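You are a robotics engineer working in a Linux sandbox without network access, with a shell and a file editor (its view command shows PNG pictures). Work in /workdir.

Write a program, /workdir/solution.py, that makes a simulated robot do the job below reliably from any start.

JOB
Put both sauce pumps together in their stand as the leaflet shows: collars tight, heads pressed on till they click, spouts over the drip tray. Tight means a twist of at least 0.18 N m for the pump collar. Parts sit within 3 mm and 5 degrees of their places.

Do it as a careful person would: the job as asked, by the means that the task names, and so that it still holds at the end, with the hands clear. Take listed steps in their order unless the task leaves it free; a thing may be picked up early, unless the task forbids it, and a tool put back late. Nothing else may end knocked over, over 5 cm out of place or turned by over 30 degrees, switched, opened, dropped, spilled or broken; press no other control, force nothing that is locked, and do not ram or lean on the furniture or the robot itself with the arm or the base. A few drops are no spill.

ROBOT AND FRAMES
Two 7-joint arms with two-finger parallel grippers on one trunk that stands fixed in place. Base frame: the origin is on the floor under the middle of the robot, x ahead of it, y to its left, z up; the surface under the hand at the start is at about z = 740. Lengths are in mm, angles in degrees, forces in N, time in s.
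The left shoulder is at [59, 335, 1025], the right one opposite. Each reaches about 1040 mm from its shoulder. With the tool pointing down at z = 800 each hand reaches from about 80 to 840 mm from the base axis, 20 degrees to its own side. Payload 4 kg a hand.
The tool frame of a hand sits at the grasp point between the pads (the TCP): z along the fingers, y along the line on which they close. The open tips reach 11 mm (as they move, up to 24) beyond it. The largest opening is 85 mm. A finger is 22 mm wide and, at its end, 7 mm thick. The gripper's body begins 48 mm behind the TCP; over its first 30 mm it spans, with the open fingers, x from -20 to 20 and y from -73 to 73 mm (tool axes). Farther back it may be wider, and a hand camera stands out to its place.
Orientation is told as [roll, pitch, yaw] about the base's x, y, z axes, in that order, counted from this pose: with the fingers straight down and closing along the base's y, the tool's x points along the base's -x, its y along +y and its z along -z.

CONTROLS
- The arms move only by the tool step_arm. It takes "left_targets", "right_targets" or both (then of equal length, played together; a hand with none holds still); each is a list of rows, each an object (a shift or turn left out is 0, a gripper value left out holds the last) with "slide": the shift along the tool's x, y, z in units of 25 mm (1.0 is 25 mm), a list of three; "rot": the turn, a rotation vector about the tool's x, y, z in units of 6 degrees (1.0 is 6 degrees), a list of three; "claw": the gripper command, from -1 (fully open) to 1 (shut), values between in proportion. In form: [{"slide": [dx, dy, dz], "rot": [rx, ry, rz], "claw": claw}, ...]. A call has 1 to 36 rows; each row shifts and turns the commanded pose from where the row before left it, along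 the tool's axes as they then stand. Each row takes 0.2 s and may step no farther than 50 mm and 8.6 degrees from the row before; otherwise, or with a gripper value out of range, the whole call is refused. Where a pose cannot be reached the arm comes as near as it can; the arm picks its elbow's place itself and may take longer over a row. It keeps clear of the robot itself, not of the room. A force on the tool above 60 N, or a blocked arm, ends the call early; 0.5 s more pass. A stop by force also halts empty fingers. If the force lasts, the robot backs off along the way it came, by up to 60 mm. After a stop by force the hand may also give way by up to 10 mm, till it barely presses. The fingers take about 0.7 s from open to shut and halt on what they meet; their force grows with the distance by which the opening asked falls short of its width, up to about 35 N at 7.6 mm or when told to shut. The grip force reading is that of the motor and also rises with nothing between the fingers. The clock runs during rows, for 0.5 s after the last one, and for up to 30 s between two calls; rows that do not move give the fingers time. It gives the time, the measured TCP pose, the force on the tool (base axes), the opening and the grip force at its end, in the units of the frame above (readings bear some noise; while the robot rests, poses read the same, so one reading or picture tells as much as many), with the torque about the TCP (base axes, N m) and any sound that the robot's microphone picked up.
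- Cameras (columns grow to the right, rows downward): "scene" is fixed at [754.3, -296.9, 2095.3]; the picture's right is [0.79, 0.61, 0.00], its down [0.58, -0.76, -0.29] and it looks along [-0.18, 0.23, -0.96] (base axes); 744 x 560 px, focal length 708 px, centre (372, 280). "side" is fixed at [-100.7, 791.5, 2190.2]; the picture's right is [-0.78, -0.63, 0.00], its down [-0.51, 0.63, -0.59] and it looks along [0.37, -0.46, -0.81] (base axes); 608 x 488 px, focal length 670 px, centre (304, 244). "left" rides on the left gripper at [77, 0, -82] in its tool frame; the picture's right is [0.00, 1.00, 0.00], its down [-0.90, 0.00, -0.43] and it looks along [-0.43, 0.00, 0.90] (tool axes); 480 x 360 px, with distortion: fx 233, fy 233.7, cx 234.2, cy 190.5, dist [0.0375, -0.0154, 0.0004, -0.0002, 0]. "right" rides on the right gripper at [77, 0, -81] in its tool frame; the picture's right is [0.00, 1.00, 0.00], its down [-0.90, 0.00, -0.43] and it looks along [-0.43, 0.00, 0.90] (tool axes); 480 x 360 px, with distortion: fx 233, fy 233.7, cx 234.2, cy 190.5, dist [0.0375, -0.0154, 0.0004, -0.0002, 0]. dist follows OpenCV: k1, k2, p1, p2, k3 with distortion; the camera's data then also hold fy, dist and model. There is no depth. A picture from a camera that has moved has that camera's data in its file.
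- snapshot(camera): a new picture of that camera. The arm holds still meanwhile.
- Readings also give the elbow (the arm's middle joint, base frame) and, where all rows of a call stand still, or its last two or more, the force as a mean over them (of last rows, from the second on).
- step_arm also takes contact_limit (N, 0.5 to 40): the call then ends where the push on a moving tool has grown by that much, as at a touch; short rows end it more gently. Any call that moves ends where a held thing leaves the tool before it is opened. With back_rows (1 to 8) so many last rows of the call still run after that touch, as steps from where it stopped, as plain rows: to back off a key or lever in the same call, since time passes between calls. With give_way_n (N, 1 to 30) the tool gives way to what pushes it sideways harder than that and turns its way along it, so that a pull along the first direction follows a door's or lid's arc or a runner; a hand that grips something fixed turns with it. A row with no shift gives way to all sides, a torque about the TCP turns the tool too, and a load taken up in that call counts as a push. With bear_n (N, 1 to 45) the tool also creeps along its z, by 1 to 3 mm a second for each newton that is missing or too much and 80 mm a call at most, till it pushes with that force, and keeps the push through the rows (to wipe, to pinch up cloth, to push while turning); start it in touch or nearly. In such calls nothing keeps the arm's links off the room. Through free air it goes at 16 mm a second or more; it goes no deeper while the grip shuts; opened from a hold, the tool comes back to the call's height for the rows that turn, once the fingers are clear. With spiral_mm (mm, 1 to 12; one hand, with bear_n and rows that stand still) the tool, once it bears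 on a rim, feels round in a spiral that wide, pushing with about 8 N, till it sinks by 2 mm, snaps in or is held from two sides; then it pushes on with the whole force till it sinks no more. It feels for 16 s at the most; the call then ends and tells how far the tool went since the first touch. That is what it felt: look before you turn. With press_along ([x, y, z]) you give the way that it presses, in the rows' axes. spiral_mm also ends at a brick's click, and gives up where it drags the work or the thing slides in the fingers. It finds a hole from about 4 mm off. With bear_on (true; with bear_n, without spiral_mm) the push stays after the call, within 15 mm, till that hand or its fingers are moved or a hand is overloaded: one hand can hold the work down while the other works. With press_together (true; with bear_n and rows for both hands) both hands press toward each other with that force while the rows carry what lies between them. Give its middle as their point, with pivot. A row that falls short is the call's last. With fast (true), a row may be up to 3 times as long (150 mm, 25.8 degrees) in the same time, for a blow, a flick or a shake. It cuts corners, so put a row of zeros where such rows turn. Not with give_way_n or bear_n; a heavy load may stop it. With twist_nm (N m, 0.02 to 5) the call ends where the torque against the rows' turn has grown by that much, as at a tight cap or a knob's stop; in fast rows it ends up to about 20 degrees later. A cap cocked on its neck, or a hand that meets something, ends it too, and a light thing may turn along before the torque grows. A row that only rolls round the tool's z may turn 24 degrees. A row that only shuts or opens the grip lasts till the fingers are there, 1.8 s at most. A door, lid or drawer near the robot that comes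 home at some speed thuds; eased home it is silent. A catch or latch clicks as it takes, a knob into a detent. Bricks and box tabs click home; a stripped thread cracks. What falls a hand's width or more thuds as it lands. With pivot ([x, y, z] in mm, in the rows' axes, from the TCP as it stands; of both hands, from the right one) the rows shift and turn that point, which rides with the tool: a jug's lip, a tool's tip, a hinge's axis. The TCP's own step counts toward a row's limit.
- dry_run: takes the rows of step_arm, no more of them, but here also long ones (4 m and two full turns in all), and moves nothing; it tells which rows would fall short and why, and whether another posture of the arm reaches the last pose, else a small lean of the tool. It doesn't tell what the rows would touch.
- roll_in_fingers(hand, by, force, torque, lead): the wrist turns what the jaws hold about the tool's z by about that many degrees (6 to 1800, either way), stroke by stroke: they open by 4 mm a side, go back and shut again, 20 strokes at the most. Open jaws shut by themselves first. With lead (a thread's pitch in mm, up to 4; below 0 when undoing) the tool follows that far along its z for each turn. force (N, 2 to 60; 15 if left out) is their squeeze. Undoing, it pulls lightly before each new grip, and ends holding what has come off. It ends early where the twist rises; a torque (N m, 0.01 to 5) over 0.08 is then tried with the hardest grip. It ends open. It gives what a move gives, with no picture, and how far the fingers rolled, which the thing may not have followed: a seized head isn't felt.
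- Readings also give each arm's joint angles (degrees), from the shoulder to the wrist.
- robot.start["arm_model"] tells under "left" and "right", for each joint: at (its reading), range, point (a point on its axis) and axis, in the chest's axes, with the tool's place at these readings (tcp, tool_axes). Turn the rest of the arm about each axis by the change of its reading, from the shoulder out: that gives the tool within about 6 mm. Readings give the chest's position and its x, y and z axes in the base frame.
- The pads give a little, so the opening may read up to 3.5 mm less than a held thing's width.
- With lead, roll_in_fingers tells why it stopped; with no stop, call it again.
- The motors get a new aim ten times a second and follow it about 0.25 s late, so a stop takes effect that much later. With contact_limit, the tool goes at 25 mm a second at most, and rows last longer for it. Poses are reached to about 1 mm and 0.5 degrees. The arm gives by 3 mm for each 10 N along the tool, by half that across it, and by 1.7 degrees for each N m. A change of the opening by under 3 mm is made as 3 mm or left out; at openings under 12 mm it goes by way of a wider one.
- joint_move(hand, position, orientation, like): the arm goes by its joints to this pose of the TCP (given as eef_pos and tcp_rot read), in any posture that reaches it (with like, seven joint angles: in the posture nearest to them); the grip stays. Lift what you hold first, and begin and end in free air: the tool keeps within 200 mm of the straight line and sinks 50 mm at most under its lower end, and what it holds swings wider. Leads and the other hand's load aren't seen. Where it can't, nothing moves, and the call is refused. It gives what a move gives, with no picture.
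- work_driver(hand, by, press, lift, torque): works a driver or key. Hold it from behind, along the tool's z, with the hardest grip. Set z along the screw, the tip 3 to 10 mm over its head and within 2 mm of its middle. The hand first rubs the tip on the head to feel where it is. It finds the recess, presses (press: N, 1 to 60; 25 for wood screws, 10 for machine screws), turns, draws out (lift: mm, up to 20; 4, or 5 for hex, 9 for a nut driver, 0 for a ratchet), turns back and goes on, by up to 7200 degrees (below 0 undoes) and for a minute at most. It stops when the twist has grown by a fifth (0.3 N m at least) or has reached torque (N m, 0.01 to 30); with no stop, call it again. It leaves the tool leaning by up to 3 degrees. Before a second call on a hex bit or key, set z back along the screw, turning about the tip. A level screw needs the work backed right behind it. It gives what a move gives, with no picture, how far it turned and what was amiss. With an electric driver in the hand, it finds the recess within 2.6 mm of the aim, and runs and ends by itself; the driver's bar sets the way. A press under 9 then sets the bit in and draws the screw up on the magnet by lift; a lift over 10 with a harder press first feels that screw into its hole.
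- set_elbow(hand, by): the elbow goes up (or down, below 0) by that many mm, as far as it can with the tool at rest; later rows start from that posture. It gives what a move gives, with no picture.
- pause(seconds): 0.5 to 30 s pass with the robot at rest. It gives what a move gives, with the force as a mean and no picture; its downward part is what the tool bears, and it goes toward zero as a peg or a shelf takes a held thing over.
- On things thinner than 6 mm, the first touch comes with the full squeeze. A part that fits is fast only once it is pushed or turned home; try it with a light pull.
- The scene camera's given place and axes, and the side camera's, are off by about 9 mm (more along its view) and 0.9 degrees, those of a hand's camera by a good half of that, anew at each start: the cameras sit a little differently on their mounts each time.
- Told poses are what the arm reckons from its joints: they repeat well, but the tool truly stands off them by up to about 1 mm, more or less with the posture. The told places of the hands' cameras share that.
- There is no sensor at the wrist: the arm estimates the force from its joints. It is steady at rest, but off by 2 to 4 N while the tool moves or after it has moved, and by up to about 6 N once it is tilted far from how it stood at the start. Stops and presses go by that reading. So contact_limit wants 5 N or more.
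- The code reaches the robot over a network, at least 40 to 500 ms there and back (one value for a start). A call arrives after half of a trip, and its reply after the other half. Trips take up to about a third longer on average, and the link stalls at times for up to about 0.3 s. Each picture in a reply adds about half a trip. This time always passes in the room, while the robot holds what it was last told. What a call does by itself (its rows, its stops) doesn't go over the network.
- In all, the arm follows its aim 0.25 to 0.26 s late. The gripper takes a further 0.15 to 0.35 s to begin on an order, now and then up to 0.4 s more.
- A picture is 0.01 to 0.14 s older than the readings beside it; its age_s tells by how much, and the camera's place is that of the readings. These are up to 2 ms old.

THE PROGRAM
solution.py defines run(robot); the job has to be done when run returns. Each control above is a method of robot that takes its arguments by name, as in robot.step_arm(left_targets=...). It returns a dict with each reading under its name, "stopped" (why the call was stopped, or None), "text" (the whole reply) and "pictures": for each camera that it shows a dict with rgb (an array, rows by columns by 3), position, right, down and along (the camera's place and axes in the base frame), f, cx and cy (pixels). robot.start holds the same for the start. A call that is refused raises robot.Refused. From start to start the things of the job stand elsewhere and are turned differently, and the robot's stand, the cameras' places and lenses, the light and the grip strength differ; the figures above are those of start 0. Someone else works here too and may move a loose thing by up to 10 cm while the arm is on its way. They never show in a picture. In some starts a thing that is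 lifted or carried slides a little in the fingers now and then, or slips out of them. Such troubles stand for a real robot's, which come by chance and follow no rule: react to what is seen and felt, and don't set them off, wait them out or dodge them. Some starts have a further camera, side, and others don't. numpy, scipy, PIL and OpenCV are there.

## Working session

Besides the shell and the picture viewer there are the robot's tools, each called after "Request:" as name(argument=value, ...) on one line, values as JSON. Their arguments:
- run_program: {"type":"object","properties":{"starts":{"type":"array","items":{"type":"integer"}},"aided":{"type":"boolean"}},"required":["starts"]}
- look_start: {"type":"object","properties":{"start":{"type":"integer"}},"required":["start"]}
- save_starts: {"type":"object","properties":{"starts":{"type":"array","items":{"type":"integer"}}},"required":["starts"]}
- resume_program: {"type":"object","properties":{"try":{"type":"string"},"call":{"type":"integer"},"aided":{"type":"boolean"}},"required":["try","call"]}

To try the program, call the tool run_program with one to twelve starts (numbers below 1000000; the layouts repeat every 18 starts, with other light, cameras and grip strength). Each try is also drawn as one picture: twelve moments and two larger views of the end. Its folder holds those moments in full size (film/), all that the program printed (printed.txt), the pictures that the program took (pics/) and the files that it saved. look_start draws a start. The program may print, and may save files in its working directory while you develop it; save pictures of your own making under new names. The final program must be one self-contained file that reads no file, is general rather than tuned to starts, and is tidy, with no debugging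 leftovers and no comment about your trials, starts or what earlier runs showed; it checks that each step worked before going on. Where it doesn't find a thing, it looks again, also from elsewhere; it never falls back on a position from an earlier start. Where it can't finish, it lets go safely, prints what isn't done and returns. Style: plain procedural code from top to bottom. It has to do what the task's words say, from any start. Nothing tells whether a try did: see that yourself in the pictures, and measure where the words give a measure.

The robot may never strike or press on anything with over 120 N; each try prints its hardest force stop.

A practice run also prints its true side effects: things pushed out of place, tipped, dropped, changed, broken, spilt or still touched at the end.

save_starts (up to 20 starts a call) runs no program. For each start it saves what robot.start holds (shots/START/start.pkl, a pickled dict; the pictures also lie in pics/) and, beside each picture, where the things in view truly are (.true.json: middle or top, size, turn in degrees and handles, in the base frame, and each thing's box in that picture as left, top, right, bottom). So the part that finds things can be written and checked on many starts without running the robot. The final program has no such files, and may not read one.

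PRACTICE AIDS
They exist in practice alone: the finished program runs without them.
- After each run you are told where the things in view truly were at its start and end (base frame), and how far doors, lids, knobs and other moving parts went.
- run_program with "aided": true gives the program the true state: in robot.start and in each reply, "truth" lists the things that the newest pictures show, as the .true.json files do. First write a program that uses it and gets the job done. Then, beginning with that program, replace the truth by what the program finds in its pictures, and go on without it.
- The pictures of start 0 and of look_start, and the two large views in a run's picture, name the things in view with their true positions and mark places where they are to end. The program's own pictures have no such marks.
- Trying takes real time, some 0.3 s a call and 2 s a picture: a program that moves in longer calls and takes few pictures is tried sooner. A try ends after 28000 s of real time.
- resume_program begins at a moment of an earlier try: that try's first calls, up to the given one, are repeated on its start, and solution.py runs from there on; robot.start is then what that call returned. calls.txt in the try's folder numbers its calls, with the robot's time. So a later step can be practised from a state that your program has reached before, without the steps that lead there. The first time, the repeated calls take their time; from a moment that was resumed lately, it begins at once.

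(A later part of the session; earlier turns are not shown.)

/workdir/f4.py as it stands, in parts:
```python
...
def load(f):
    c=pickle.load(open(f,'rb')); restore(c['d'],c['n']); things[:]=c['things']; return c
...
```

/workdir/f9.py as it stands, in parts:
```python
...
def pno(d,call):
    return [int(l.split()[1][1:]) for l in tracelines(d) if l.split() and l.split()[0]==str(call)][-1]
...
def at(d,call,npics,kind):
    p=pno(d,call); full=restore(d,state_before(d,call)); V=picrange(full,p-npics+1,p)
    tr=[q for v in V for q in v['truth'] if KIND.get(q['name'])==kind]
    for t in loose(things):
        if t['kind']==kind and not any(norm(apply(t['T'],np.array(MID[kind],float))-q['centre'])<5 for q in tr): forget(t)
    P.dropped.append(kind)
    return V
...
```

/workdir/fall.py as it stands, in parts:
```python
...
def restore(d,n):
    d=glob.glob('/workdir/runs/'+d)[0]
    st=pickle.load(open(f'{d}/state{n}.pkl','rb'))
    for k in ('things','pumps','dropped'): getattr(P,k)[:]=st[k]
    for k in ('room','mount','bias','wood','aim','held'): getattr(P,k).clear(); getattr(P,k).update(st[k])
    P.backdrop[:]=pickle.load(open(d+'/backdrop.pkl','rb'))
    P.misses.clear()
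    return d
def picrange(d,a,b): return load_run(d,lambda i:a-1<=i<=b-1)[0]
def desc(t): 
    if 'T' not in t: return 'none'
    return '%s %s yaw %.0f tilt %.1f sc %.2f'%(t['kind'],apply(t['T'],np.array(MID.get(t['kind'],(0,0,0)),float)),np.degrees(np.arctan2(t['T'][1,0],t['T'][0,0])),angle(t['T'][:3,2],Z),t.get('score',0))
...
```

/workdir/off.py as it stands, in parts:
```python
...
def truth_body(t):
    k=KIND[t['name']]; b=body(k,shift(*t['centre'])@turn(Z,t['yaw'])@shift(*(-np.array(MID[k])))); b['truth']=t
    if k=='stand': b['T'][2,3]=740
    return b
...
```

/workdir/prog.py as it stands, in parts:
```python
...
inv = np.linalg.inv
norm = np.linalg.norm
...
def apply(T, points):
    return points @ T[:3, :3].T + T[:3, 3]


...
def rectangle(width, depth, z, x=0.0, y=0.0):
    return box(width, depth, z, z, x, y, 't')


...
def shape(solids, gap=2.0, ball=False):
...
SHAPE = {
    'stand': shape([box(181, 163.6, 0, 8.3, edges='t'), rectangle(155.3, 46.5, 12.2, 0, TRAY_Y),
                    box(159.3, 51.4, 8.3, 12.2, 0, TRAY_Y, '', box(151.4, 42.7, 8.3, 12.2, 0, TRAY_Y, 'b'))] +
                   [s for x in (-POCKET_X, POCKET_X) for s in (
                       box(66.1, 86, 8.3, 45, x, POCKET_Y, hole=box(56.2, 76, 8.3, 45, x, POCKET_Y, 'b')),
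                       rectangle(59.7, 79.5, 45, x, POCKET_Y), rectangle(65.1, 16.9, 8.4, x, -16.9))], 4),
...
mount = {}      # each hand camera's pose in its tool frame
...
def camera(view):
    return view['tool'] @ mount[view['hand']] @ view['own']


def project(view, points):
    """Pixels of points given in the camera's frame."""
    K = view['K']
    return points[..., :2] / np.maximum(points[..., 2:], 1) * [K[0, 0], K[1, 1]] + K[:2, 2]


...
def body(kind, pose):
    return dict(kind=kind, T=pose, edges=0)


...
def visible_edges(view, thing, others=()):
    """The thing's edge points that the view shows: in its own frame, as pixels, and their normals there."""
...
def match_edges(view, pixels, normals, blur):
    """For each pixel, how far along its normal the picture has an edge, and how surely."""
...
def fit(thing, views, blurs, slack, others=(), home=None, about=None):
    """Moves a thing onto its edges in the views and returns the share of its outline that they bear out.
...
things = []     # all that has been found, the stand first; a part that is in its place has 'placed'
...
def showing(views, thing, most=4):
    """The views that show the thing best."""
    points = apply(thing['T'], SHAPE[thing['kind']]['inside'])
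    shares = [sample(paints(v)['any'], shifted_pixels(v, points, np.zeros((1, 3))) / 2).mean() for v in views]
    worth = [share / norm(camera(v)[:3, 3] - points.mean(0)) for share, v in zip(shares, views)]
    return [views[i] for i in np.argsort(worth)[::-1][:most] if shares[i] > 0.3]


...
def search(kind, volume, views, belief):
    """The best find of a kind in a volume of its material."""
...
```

View /workdir/v/a.png

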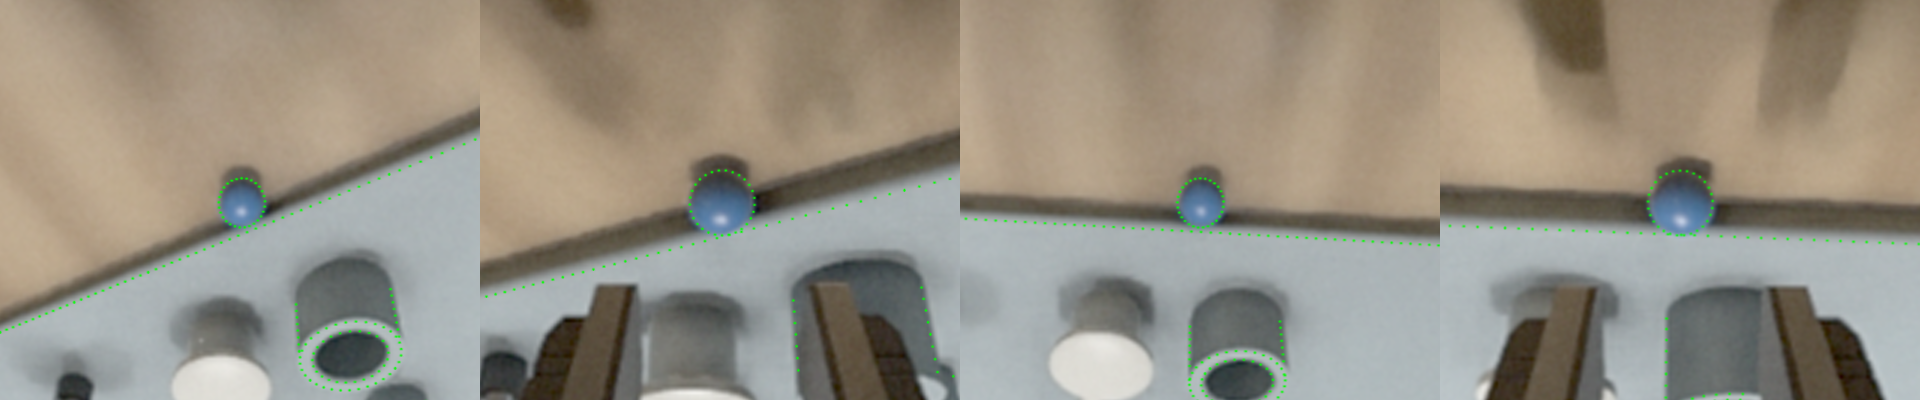

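```bash
cd /workdir && python3 - <<'EOF'
import glob,json,re,collections
S=collections.Counter()
for f in glob.glob('shots/*/*.true.json')+glob.glob('shots/*/pics/*.true.json'):
    j=json.load(open(f)); j=j if isinstance(j,list) else j.get('things',j)
    for t in j:
        if 'board' in t['name'] or 'tray' in t['name'] or 'stand' in t['name']: S[t['name'],str(t.get('size'))]+=1
print(S.most_common(12))
import numpy as np
for d in sorted(glob.glob('/workdir/runs/02[4-9]_*')+glob.glob('/workdir/runs/03*')):
    try: L=open(d+'/trace.txt',errors='ignore').read().split('\n')
    except: continue
    ctx=''
    for l in L:
        if '> ' in l: ctx=l.split('> ')[1].split()[0]
        if '== install' in l: kind=l.split()[-1]
        m=re.search(r'refit False (.*?) \[.*sc (\S+) \| err \[(.*?)\]',l)
        if m and np.linalg.norm([float(x) for x in m[3].split()])<3 and ctx!='in_place': print(d[-12:],l.split()[0],'install',kind,ctx,m[1],m[2])
EOF
```

```text
[(('pump stand', '[184.0, 166.0, 45.0]'), 72), (('drip tray', '[150.0, 41.0, 19.0]'), 72)]
024_start201 145 install lid look_for plunger 0.35
025_start211 203 install lid pick plunger 0.40
025_start213 579 install lid insert chocolate jar 0.33
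025_start213 876 install lid look_for barrel 0.41
025_start213 1329 install lid look_for barrel 0.39
025_start215 472 install barrel look_for ball 0.25
025_start215 674 install barrel look_for ball 0.31
027_start219 380 install jar look_for plunger 0.32
027_start219 468 install jar look_for plunger 0.28
028_start226 104 install jar pick strawberry jar 0.36
028_start226 238 install jar look_for head 0.24
028_start226 377 install lid look_for head 0.31
028_start226 560 install ball look_for head 0.42
030_start240 403 install ball pick plunger 0.32
030_start240 434 install ball pick plunger 0.28
030_start240 465 install ball pick plunger 0.31
030_start240 496 install ball pick plunger 0.32
030_start240 527 install ball pick plunger 0.32
030_start240 558 install ball pick plunger 0.31
030_start240 589 install ball pick plunger 0.33
```

```bash
cd /workdir && cat > f24.py <<'EOF'
from f9 import *
for d in ['030_start240','030_start241','030_start244','029_start231','029_start235','029_start237']:
    n=min(int(re.findall(r'state(\d+)',f)[0]) for f in glob.glob('runs/'+d+'/state*.pkl'))
    full=restore(d,n); p=pno(d,n); V=picrange(full,p-13,p)
    for m in things[1:3]:
        E={k:[] for k in ('+x','-x','+y','-y')}
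        for v in V:
            pts,pix,nor=visible_edges(v,m,things)
            if len(pts)<6: continue
            e,s=match_edges(v,pix,nor,1.5)
            rel=inv(camera(v))@m['T']
            for k,ax,sg,h in (('+x',0,1,164),('-x',0,-1,164),('+y',1,1,103.5),('-y',1,-1,103.5)):
                sel=(abs(pts[:,ax]-sg*h)<.01)&(s>.3)
                if sel.sum()>10:
                    out=np.eye(3)[ax]*sg
                    dp=((project(v,apply(rel,pts[sel]+out))-pix[sel])*nor[sel]).sum(1)
                    E[k].append(np.median(e[sel]/dp))
        print(d,desc(m),{k:np.round(x,1).tolist() for k,x in E.items()})
EOF
python3 f24.py
```

```text
030_start240 left mat [436.58 239.6  739.72] yaw -4 tilt 0.1 sc 0.78 {'+x': [-0.7, -0.6, 0.2, 0.4, 0.2], '-x': [0.2, -0.2, -0.2, -0.5], '+y': [-0.0, -0.1, 0.5, 0.4, 0.3, 0.6, -0.0], '-y': [1.7, 1.1, 0.4, 0.4, 0.0, 0.4, -0.1, 0.3]}
030_start240 right mat [ 439.95 -244.74  739.43] yaw 0 tilt 0.1 sc 0.73 {'+x': [0.4, 0.4, 0.1, -0.3, -0.6, 0.9], '-x': [-0.7, -0.3, 0.2, -0.3], '+y': [1.2, 0.7, 0.8, 0.0, 0.1, 0.5, 0.6, 1.2], '-y': [-0.1, 0.2, 0.7, 0.5, -0.0, 0.2]}
030_start241 left mat [422.86 248.57 739.63] yaw -1 tilt 0.0 sc 0.75 {'+x': [-1.0, -0.8, -0.1, 0.6, 0.3, 0.3, -0.6], '-x': [-0.6, 0.0, -0.0], '+y': [-1.0, -0.1, -0.3, 0.0, 0.9, 0.0], '-y': [2.1, 1.4, 0.9, 0.4, 0.4, -0.2, 0.4]}
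030_start241 right mat [ 440.29 -245.05  740.36] yaw 0 tilt 0.1 sc 0.68 {'+x': [0.4, 0.3, -0.6, 0.0, -1.2, 1.2], '-x': [-0.8, 0.5, -0.1], '+y': [0.8, 0.1, -0.2, -0.1, 0.2, 0.6, 0.6, 1.1, 1.6], '-y': [0.4, 0.5, 0.6, 0.1, -0.4, 0.0]}
030_start244 left mat [442.94 235.1  739.59] yaw -3 tilt 0.1 sc 0.78 {'+x': [-0.6, 0.1, -0.2, -0.4, -0.0, -0.0, -0.2], '-x': [-0.3, 0.1, 0.1], '+y': [-0.1, 0.1, 0.3, 0.3, 0.4, 0.6, 0.3], '-y': [2.1, 1.2, 0.6, 0.9, 0.1, 0.1, 0.2, 0.6]}
030_start244 right mat [ 453.24 -229.32  739.67] yaw -5 tilt 0.1 sc 0.83 {'+x': [-0.1, -0.5, -0.4, 0.5, -0.7, 1.2], '-x': [-0.4, -0.2, -0.2, -0.3, -0.1, -0.2], '+y': [1.0, 0.1, -0.6, 0.2, 0.2, 0.7, 0.3, 1.1, 1.5, 1.2], '-y': [0.3, 0.7, 0.2, 0.2, 0.0, 0.2, 0.7]}
029_start231 left mat [440.03 244.29 739.2 ] yaw 0 tilt 0.1 sc 0.70 {'+x': [-1.3, -1.2, -0.0, 0.7, 0.8, 0.9], '-x': [0.7, -0.6, -0.2, 0.4], '+y': [-0.6, 0.2, -0.0, 0.9, 1.4, 0.3], '-y': [1.3, 1.6, 1.3, 1.1, 1.1, 0.4, -0.1, -0.6, 0.2]}
029_start231 right mat [ 440.07 -244.98  739.66] yaw 0 tilt 0.1 sc 0.73 {'+x': [2.0, 0.2, -0.9, 0.3, -0.6, 1.5], '-x': [-1.8, 0.0, -0.0, -1.3], '+y': [0.8, -0.6, -1.0, -0.7, 0.3, 0.5, 0.9, 0.7, 1.3], '-y': [1.3, 1.5, 1.4, 1.6, 0.1, 0.0, 0.2]}
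029_start235 left mat [440.29 244.92 739.62] yaw -0 tilt 0.2 sc 0.73 {'+x': [-0.8, -0.0, -0.7, -0.1, 0.3, -0.1], '-x': [-0.5, -0.3, 0.3, 0.2], '+y': [-1.1, 0.5, 0.5, 0.6, 0.5, 0.4], '-y': [1.5, 1.1, 0.5, 0.2, 0.1, 0.1, 0.5, 0.6]}
029_start235 right mat [ 440.16 -244.85  740.19] yaw 0 tilt 0.0 sc 0.75 {'+x': [0.1, -0.1, -0.2, 0.6, -0.6, 0.5], '-x': [-0.4, -0.4, -0.1, -0.5], '+y': [1.1, 0.6, -0.1, 0.3, -0.1, 0.3, 0.5, 1.7], '-y': [0.5, 0.1, 0.5, 0.2, 0.2, 0.1, 0.3]}
029_start237 left mat [487.44 249.45 739.54] yaw -1 tilt 0.1 sc 0.75 {'+x': [-0.5, 0.1, -0.1, -0.2, -0.2, -0.2], '-x': [-0.9, -0.1, 0.2, 0.4, 0.1], '+y': [-0.4, 0.1, 0.8, 0.6, 0.7, 0.4, 0.2], '-y': [1.2, 1.1, 0.5, 0.2, 0.1, 0.2, 0.6, 0.4]}
029_start237 right mat [ 489.52 -241.6   739.51] yaw 1 tilt 0.1 sc 0.81 {'+x': [-0.0, -0.0, -0.5, 0.4, -0.7, 0.6], '-x': [0.0, -0.2, -0.2, -0.5, -0.1], '+y': [1.1, 0.5, 0.7, 0.5, -0.2, -0.2, 0.3, 0.9], '-y': [0.3, 0.2, 0.0, -0.0, 0.5, 0.6, 0.2]}
```

```bash
cd /workdir && cat t40.py; python3 - <<'EOF'
import pickle,numpy as np
L=pickle.load(open('runs/030_start244/log.pkl','rb'))
st=pickle.load(open('runs/030_start244/state337.pkl','rb')); print('wall',st['room']['wall'])
for i in range(312,354):
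    n,k,r=L[i]
    if n in('snapshot','dry_run'): continue
    h='right'
    print(i,n,[ (a,len(b)) if 'targets' in a else (a,b) for a,b in k.items()],r.get(h+'_eef_pos'),r.get(h+'_tcp_rot'),'J',r.get(h+'_joint angles'),'E',r.get(h+'_elbow'),str(r.get('stopped'))[:70])
EOF
```

```text
from f9 import *
for d in sorted(glob.glob('runs/02[2-9]_*')+glob.glob('runs/0[3-9]*')):
    if int(d[5:8])<int(sys.argv[1]): continue
    fs=glob.glob(d+'/state*.pkl')
    if not fs: continue
    wall=pickle.load(open(fs[0],'rb'))['room']['wall']
    L=pickle.load(open(d+'/log.pkl','rb')); out=[]
    for i,(n,k,r) in enumerate(L):
        if 'right_elbow' in r:
            P.reading.update(r); T=P.tool('right'); w,_,dr=forearm('right',T[:3,3],T[:3,2]); e=w-314.5*dr
            out.append((r['right_elbow'][1]-wall,i,r['right_elbow'],e.round(),T[:3,3].round(),T[:3,2].round(1),'BLOCKED' if 'blocked' in str(r.get('stopped')) else ''))
    m=min(out,key=lambda o:o[0]); print(d[5:],'wall',wall,*m,[o[1] for o in out if o[-1]])
wall -491.0
313 step_arm [('left_targets', 10), ('contact_limit', 6)] [333.2, -340.9, 1027.7] [-0.1, 0.1, -179.9] J [10.6, -3.5, 12.5, 113.4, 0.7, 69.9, 1.8] E [37.3, -340.1, 1445.0] stopped in row 10 (left hand): the force on the tool changed by as muc
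314 step_arm [('left_targets', 2)] [333.2, -340.9, 1027.7] [-0.1, 0.1, -179.9] J [10.6, -3.5, 12.5, 113.4, 0.7, 69.9, 1.8] E [37.3, -340.1, 1445.0] None
315 step_arm [('left_targets', 3)] [333.2, -340.8, 1027.7] [-0.1, 0.1, -179.9] J [10.6, -3.5, 12.5, 113.4, 0.7, 69.9, 1.8] E [37.3, -340.1, 1445.0] None
317 step_arm [('left_targets', 17)] [333.2, -340.9, 1027.7] [-0.1, 0.1, -179.9] J [10.6, -3.5, 12.5, 113.4, 0.7, 69.9, 1.8] E [37.3, -340.1, 1445.0] None
319 step_arm [('right_targets', 2)] [333.2, -340.9, 1027.7] [-0.1, 0.1, -179.9] J [10.6, -3.5, 12.5, 113.4, 0.7, 69.9, 1.8] E [37.3, -340.1, 1445.0] None
320 step_arm [('right_targets', 8)] [448.7, -388.6, 937.5] [7.1, -6.4, -177.6] J [7.7, 22.2, 14.3, 101.4, 3.0, 62.3, 7.1] E [220.0, -313.9, 1414.0] None
322 step_arm [('right_targets', 5)] [446.3, -390.6, 813.5] [7.1, -6.7, -178.1] J [5.9, 34.4, 12.8, 110.2, 1.1, 41.9, 6.5] E [298.0, -310.9, 1371.0] None
324 step_arm [('right_targets', 3), ('contact_limit', 7)] [441.8, -395.3, 773.7] [7.2, -5.2, -178.2] J [4.8, 38.3, 12.2, 113.8, 0.6, 32.8, 6.7] E [321.0, -314.0, 1354.0] None
325 step_arm [('right_targets', 2)] [441.7, -395.4, 773.7] [7.2, -5.2, -178.2] J [4.8, 38.3, 12.2, 113.8, 0.6, 32.8, 6.7] E [321.0, -314.0, 1354.0] None
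326 step_arm [('right_targets', 3)] [442.0, -395.8, 803.6] [7.2, -5.2, -178.2] J [5.1, 34.5, 12.6, 112.8, 1.2, 37.6, 6.8] E [299.1, -313.8, 1371.1] None
327 step_arm [('right_targets', 13)] [437.3, -283.0, 965.5] [18.0, 12.3, -142.3] J [21.2, 4.3, 4.4, 123.1, 20.6, 36.5, 4.0] E [92.0, -322.9, 1444.1] None
328 step_arm [('right_targets', 20)] [431.7, -151.3, 993.8] [30.9, -60.0, -38.7] J [53.9, 18.0, -13.2, 144.8, 101.3, 63.8, 3.5] E [140.0, -228.9, 1425.0] None
329 step_arm [('right_targets', 9)] [427.1, -39.7, 1011.0] [57.5, -90.0, -57.9] J [70.2, 45.2, -11.3, 134.6, 101.5, 97.6, 2.2] E [166.0, -52.1, 1321.9] None
331 step_arm [('right_targets', 2)] [428.4, -39.1, 1011.1] [95.4, -89.4, -95.8] J [70.1, 45.4, -11.2, 134.4, 101.8, 97.7, 1.7] E [167.0, -51.1, 1321.1] None
332 step_arm [('right_targets', 3)] [427.2, -39.8, 942.6] [93.3, -89.4, -93.7] J [71.1, 58.2, -9.8, 132.6, 101.8, 100.4, -9.0] E [181.0, 6.0, 1247.0] None
334 step_arm [('right_targets', 10), ('contact_limit', 6)] [427.6, -38.9, 874.0] [70.6, -89.0, -71.0] J [74.4, 69.3, -5.2, 128.1, 101.5, 98.1, -16.9] E [171.0, 46.9, 1174.0] stopped in row 10 (right hand): the force on the tool changed by as mu
335 step_arm [('right_targets', 2)] [427.6, -38.9, 874.0] [69.8, -89.0, -70.2] J [74.4, 69.3, -5.2, 128.1, 101.5, 98.1, -16.9] E [171.0, 46.9, 1174.0] None
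336 step_arm [('right_targets', 3)] [372.3, -38.9, 874.1] [65.4, -89.0, -65.8] J [82.2, 69.9, -8.6, 129.1, 91.8, 98.6, -19.2] E [119.0, 60.3, 1169.9] None
339 step_arm [('right_targets', 13)] [360.0, -138.8, 1016.5] [43.1, -52.2, -50.1] J [24.5, 28.2, -77.2, 145.2, 82.1, 94.7, -4.9] E [240.1, -259.1, 1398.9] None
340 set_elbow [('hand', 'right'), ('by', np.float64(51.678869556713835))] [360.1, -138.7, 1016.3] [43.0, -52.2, -50.0] J [27.0, 23.1, -70.2, 145.2, 83.0, 87.8, -3.6] E [206.1, -266.2, 1414.1] None
341 step_arm [('right_targets', 20)] [347.7, -172.5, 1023.9] [43.5, -11.0, -79.3] J [-33.2, 22.8, -117.7, 136.8, 70.0, 73.9, -15.6] E [183.9, -429.0, 1414.9] stopped in row 10 (right hand): the arm was blocked (forearm on someth
342 set_elbow [('hand', 'right'), ('by', np.float64(35.90848117498285))] [347.7, -172.5, 1023.9] [43.5, -11.0, -79.3] J [-62.2, 12.7, -132.6, 137.1, 66.9, 57.2, -6.9] E [87.1, -415.1, 1436.1] None
343 step_arm [('right_targets', 3)] [361.8, -139.5, 1058.2] [43.5, -11.0, -79.3] J [-60.3, 10.4, -130.1, 128.0, 61.7, 59.1, 1.5] E [82.0, -400.0, 1439.9] None
344 step_arm [('right_targets', 14)] [357.1, -166.0, 1053.9] [39.1, -0.2, -90.7] J [-64.4, 16.1, -132.2, 127.5, 57.4, 61.4, -6.5] E [93.9, -438.0, 1430.0] stopped in row 5 (right hand): the arm was blocked (upper arm on somet
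345 set_elbow [('hand', 'right'), ('by', np.float64(18.524296944942535))] [357.6, -166.3, 1054.2] [39.2, -0.3, -90.6] J [-75.9, 13.9, -139.6, 127.7, 55.0, 57.3, -2.7] E [67.9, -427.9, 1433.6] None
346 step_arm [('right_targets', 3)] [371.1, -129.8, 1085.6] [39.2, -0.4, -90.6] J [-73.3, 9.4, -136.4, 118.5, 49.6, 59.1, 3.8] E [62.9, -396.0, 1441.0] None
347 step_arm [('right_targets', 10)] [358.3, -182.7, 1067.8] [27.0, 10.8, -114.1] J [-84.9, 13.8, -138.1, 118.5, 38.7, 60.5, -5.7] E [52.0, -427.8, 1434.2] stopped in row 7 (right hand): the arm was blocked (upper arm on somet
348 set_elbow [('hand', 'right'), ('by', np.float64(14.645238145010808))] [358.3, -182.7, 1067.8] [27.0, 10.8, -114.1] J [-84.8, 13.9, -138.1, 118.5, 38.7, 60.5, -5.7] E [52.0, -427.8, 1434.2] None
349 step_arm [('right_targets', 15)] [352.8, -208.8, 1056.9] [19.9, 12.8, -128.8] J [-86.7, 14.8, -134.3, 118.0, 33.9, 62.2, -11.8] E [50.0, -433.9, 1433.0] stopped in row 5 (right hand): the arm was blocked (upper arm on somet
350 set_elbow [('hand', 'right'), ('by', np.float64(15.987787298681724))] [352.9, -209.9, 1058.0] [19.7, 13.1, -128.9] J [-90.8, 14.4, -136.9, 118.0, 32.5, 61.3, -10.0] E [42.0, -429.9, 1432.9] None
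351 step_arm [('right_targets', 3)] [365.3, -169.5, 1084.3] [19.7, 13.0, -128.9] J [-87.7, 8.6, -134.5, 109.7, 27.7, 64.2, -7.1] E [46.0, -389.0, 1442.0] None
352 step_arm [('right_targets', 14)] [332.9, -340.1, 1028.4] [0.0, 0.1, -179.7] J [-98.1, 8.7, -102.4, 111.6, 9.1, 70.4, -7.2] E [39.0, -385.0, 1442.1] None
353 set_elbow [('hand', 'right'), ('by', np.float64(13.313677026120786))] [333.0, -340.0, 1028.4] [0.1, 0.1, -179.7] J [-98.1, 8.7, -102.4, 111.6, 9.1, 70.4, -7.2] E [39.0, -385.0, 1442.1] None
```

```bash
cd /workdir && cat > f25.py <<'EOF'
from f9 import *
C=[]
for d,c1,c2 in [('028_start224',706,713),('028_start229',564,572),('030_start241',725,733),('030_start241',750,758),('030_start242',621,629)]:
    V=at(d,c2,pno(d,c2)-pno(d,c1)+7,'tray')
    q=[q for v in V for q in v['truth'] if q['name']=='drip tray'][-1]; t=truth_body(q); t['T'][2,3]=740+10*(q['centre'][2]>755)
    S=showing(V,t); 
    for v in S: v['cam']=camera(v)
    fit(t,S,(1,1,.7),(.5,.5,.01,.01,.01,.5)); C.append((t,S,dict(mount)))
def support(solid):
    P.SHAPE['x']=shape([solid],3); r=[]
    for t,S,m in C:
        mount.update(m)
        for v in S:
            p,pix,n=visible_edges(v,body('x',t['T']))
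            if len(p)>5: r.append(np.c_[p,np.minimum(match_edges(v,pix,n,.5)[1],1)])
    r=np.vstack(r); h=solid['half']
    return r[abs(abs(r[:,1])-h[1])<.01,3].mean(), r[abs(abs(r[:,0])-h[0])<.01,3].mean()
print('long edges: rows z, cols half width',np.arange(12,22.1,.5))
for z in (15,16,17,18,19,20): print(z,np.round([support(rectangle(130,2*w,z))[0] for w in np.arange(12,22.1,.5)],2))
print('ends',np.arange(66,77,.5))
for z in (15,16,17,18,19,20): print(z,np.round([support(rectangle(2*w,30,z))[1] for w in np.arange(66,77,.5)],2))
EOF
python3 f25.py
```

```text
Traceback (most recent call last):
  File "/workdir/f25.py", line 4, in <module>
    V=at(d,c2,pno(d,c2)-pno(d,c1)+7,'tray')
                        ~~~^^^^^^
  File "/workdir/f9.py", line 4, in pno
    return [int(l.split()[1][1:]) for l in tracelines(d) if l.split() and l.split()[0]==str(call)][-1]
           ~~~~~~~~~~~~~~~~~~~~~~~~~~~~~~~~~~~~~~~~~~~~~~~~~~~~~~~~~~~~~~~~~~~~~~~~~~~~~~~~~~~~~~~^^^^
IndexError: list index out of range
```

```bash
cd /workdir && wc -l src/*.py && cat src/a_base.py src/b_arm.py
```

```text
   74 src/a_base.py
  112 src/b_arm.py
  176 src/c_shape.py
  179 src/d_see.py
  353 src/e_find.py
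  355 src/f_plan.py
  653 src/g_job.py
 1902 total
"""Assembles the two sauce pumps in their stand, in the order of the leaflet.

Parts are found and measured by fitting their outlines to pictures of the hand cameras.
Lengths are in mm, angles in degrees; a pose is a 4 x 4 matrix in the base frame.
"""
import itertools

import cv2
import numpy as np
from scipy.spatial import cKDTree
from scipy.spatial.transform import Rotation

X, Y, Z = np.eye(3)
inv = np.linalg.inv
norm = np.linalg.norm

HANDS = ('left', 'right')
SIDE = {'left': 1, 'right': -1}
OTHER = {'left': 'right', 'right': 'left'}
TABLE = 740.0


class GiveUp(Exception):
    pass


# ---------------------------------------------------------------- poses

def unit(v):
    return v / (norm(v, axis=-1, keepdims=True) + 1e-12)


def shift(x=0.0, y=0.0, z=0.0):
    T = np.eye(4)
    T[:3, 3] = x, y, z
    return T


def turn(axis, degrees):
    T = np.eye(4)
    T[:3, :3] = cv2.Rodrigues(np.radians(degrees) * np.asarray(axis, float))[0]
    return T


def frame(x_axis, z_axis, origin):
    T = shift(*origin)
    T[:3, :3] = np.stack([x_axis, np.cross(z_axis, x_axis), z_axis], 1)
    return T


def nudge(d):
    """The pose of a small motion: three shifts, then a rotation vector in degrees."""
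    return shift(*d[:3]) @ turn(d[3:], 1)


def motion(T):
    """The inverse of nudge."""
    return np.r_[T[:3, 3], Rotation.from_matrix(T[:3, :3]).as_rotvec(degrees=True)]


def apply(T, points):
    return points @ T[:3, :3].T + T[:3, 3]


def angle(a, b):
    return np.degrees(np.arccos(np.clip((unit(a) * unit(b)).sum(-1), -1, 1)))


def lattice(*ranges):
    return np.array(list(itertools.product(*ranges)), float)


DOWN = turn(Y, 180)

# ---------------------------------------------------------------- arms

robot = None
reading = {}    # the newest readings
aim = {}        # the pose that each hand has been told to take
replies = []    # the text of every reply
bias = {hand: np.eye(4) for hand in HANDS}      # how each arm stands off its told poses


def call(name, **arguments):
    reading.update(getattr(robot, name)(**arguments))
    replies.append(reading['text'])
    return reading


def tool(hand):
    T = shift(*reading[hand + '_eef_pos'])
    T[:3, :3] = Rotation.from_euler('xyz', reading[hand + '_tcp_rot'], degrees=True).as_matrix()
    return bias[hand] @ T @ DOWN


def forearm(hand, point, along):
    """Wrist, stretch of the arm and direction of the forearm, with the elbow up."""
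    shoulder = np.array([59, 335 * SIDE[hand], 1025])
    wrist = point - 309.5 * along
    stretch = norm(wrist - shoulder, axis=-1, keepdims=True)
    out = (wrist - shoulder) / stretch
    ahead = np.minimum((421 ** 2 - 314.5 ** 2 + stretch ** 2) / (2 * stretch), 420)
    elbow = shoulder + ahead * out + np.sqrt(421 ** 2 - ahead ** 2) * unit(Z - out[..., 2:] * out)
    return wrist, stretch[..., 0], unit(wrist - elbow)


def wrist_roll(hand, T):
    direction = forearm(hand, T[..., :3, 3], T[..., :3, 2])[2]
    x, y = (direction * T[..., :3, 0]).sum(-1), (direction * T[..., :3, 1]).sum(-1)
    return (90 - np.degrees(np.arctan2(-x, y))) % 360 - 180


def pose_with_roll(hand, point, along, roll):
    hinge = unit(np.cross(forearm(hand, point, along)[2], along))
    return frame(hinge, along, point) @ turn(Z, roll + 90)


def rows_through(start, poses, step=40.0, swing=8.0):
    rows = []
    for goal in poses:
        d = motion(inv(start) @ goal)
        count = int(max(1, np.ceil(norm(d[:3]) / step), np.ceil(norm(d[3:]) / swing)))
        for i in range(count):
            slide = d[:3] @ turn(d[3:], i / count)[:3, :3] / count
            rows.append({'slide': (slide / 25).tolist(), 'rot': (d[3:] / count / 6).tolist()})
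        start = goal
    return rows


def move(hand, *poses, step=40.0, **options):
    """Goes through the poses on straight lines; returns why the arm stopped early, or None."""
    rows = rows_through(aim[hand], poses, step) + [{}]
    for i in range(0, len(rows), 36):
        stopped = call('step_arm', **{hand + '_targets': rows[i:i + 36]}, **options)['stopped']
        if stopped:
            break
    error = motion(inv(poses[-1]) @ tool(hand))
    if stopped or 'bear_n' in options or norm(error[:3]) > 3 or norm(error[3:]) > 2:
        aim[hand] = tool(hand)
    else:
        aim[hand] = poses[-1] @ nudge(0.3 * error)
    return stopped


def set_fingers(hand, width):
    call('step_arm', **{hand + '_targets': [{'claw': float(np.clip(1 - 2 * width / 85, -1, 1))}, {}]})
    return reading[hand + '_width']


def sweep(hand, start, goal, roll=None):
    """Poses on the straight way to a goal, turning the way round that the wrist allows; roll is its angle at the start."""
    rolls = wrist_roll(hand, start), wrist_roll(hand, goal)
    if roll is not None:
        rolls = rolls[0] + 360 * round((roll - rolls[0]) / 360), rolls[1]
    count = int(1 + max(norm(goal[:3, 3] - start[:3, 3]) / 34, abs(rolls[1] - rolls[0]) / 6.5,
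                        angle(start[:3, 2], goal[:3, 2]) / 5))
    return [pose_with_roll(hand, start[:3, 3] * (1 - t) + goal[:3, 3] * t,
                           unit(start[:3, 2] * (1 - t) + goal[:3, 2] * t), rolls[0] * (1 - t) + rolls[1] * t)
            for t in np.arange(1, count + 1) / count]


def strain(hand, T):
    """How near each of the poses lies to the limits of the arm; infinite beyond them."""
    _, stretch, direction = forearm(hand, T[..., :3, 3], T[..., :3, 2])
    bend, roll = angle(direction, T[..., :3, 2]), abs(wrist_roll(hand, T))
    over = np.array([(stretch - 680) / 25, (bend - 85) / 10, (35 - bend) / 12, (roll - 100) / 25])
    within = (280 < stretch) & (stretch < 728) & (bend < 106) & (roll < 160)
    return np.where(within, (over.clip(0) ** 2).sum(0) + roll / 200, np.inf)


def in_reach(hand, poses):
    rows = rows_through(aim[hand], poses, 5000, 360)
    try:
        return 'fall short' not in robot.dry_run(**{hand + '_targets': rows})['text']
    except robot.Refused:
        return False


def keep_elbow_up(hand):
    T = tool(hand)
    wrist, _, direction = forearm(hand, T[:3, 3], T[:3, 2])
    off = np.array(reading[hand + '_elbow']) - (wrist - 314.5 * direction)
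    if norm(off) > 70 or off[1] * SIDE[hand] > (15 if reading[hand + '_elbow'][1] < -370 else 40):
        call('set_elbow', hand=hand, by=max(-off[2], 0) + 10)
        aim[hand] = tool(hand)
```

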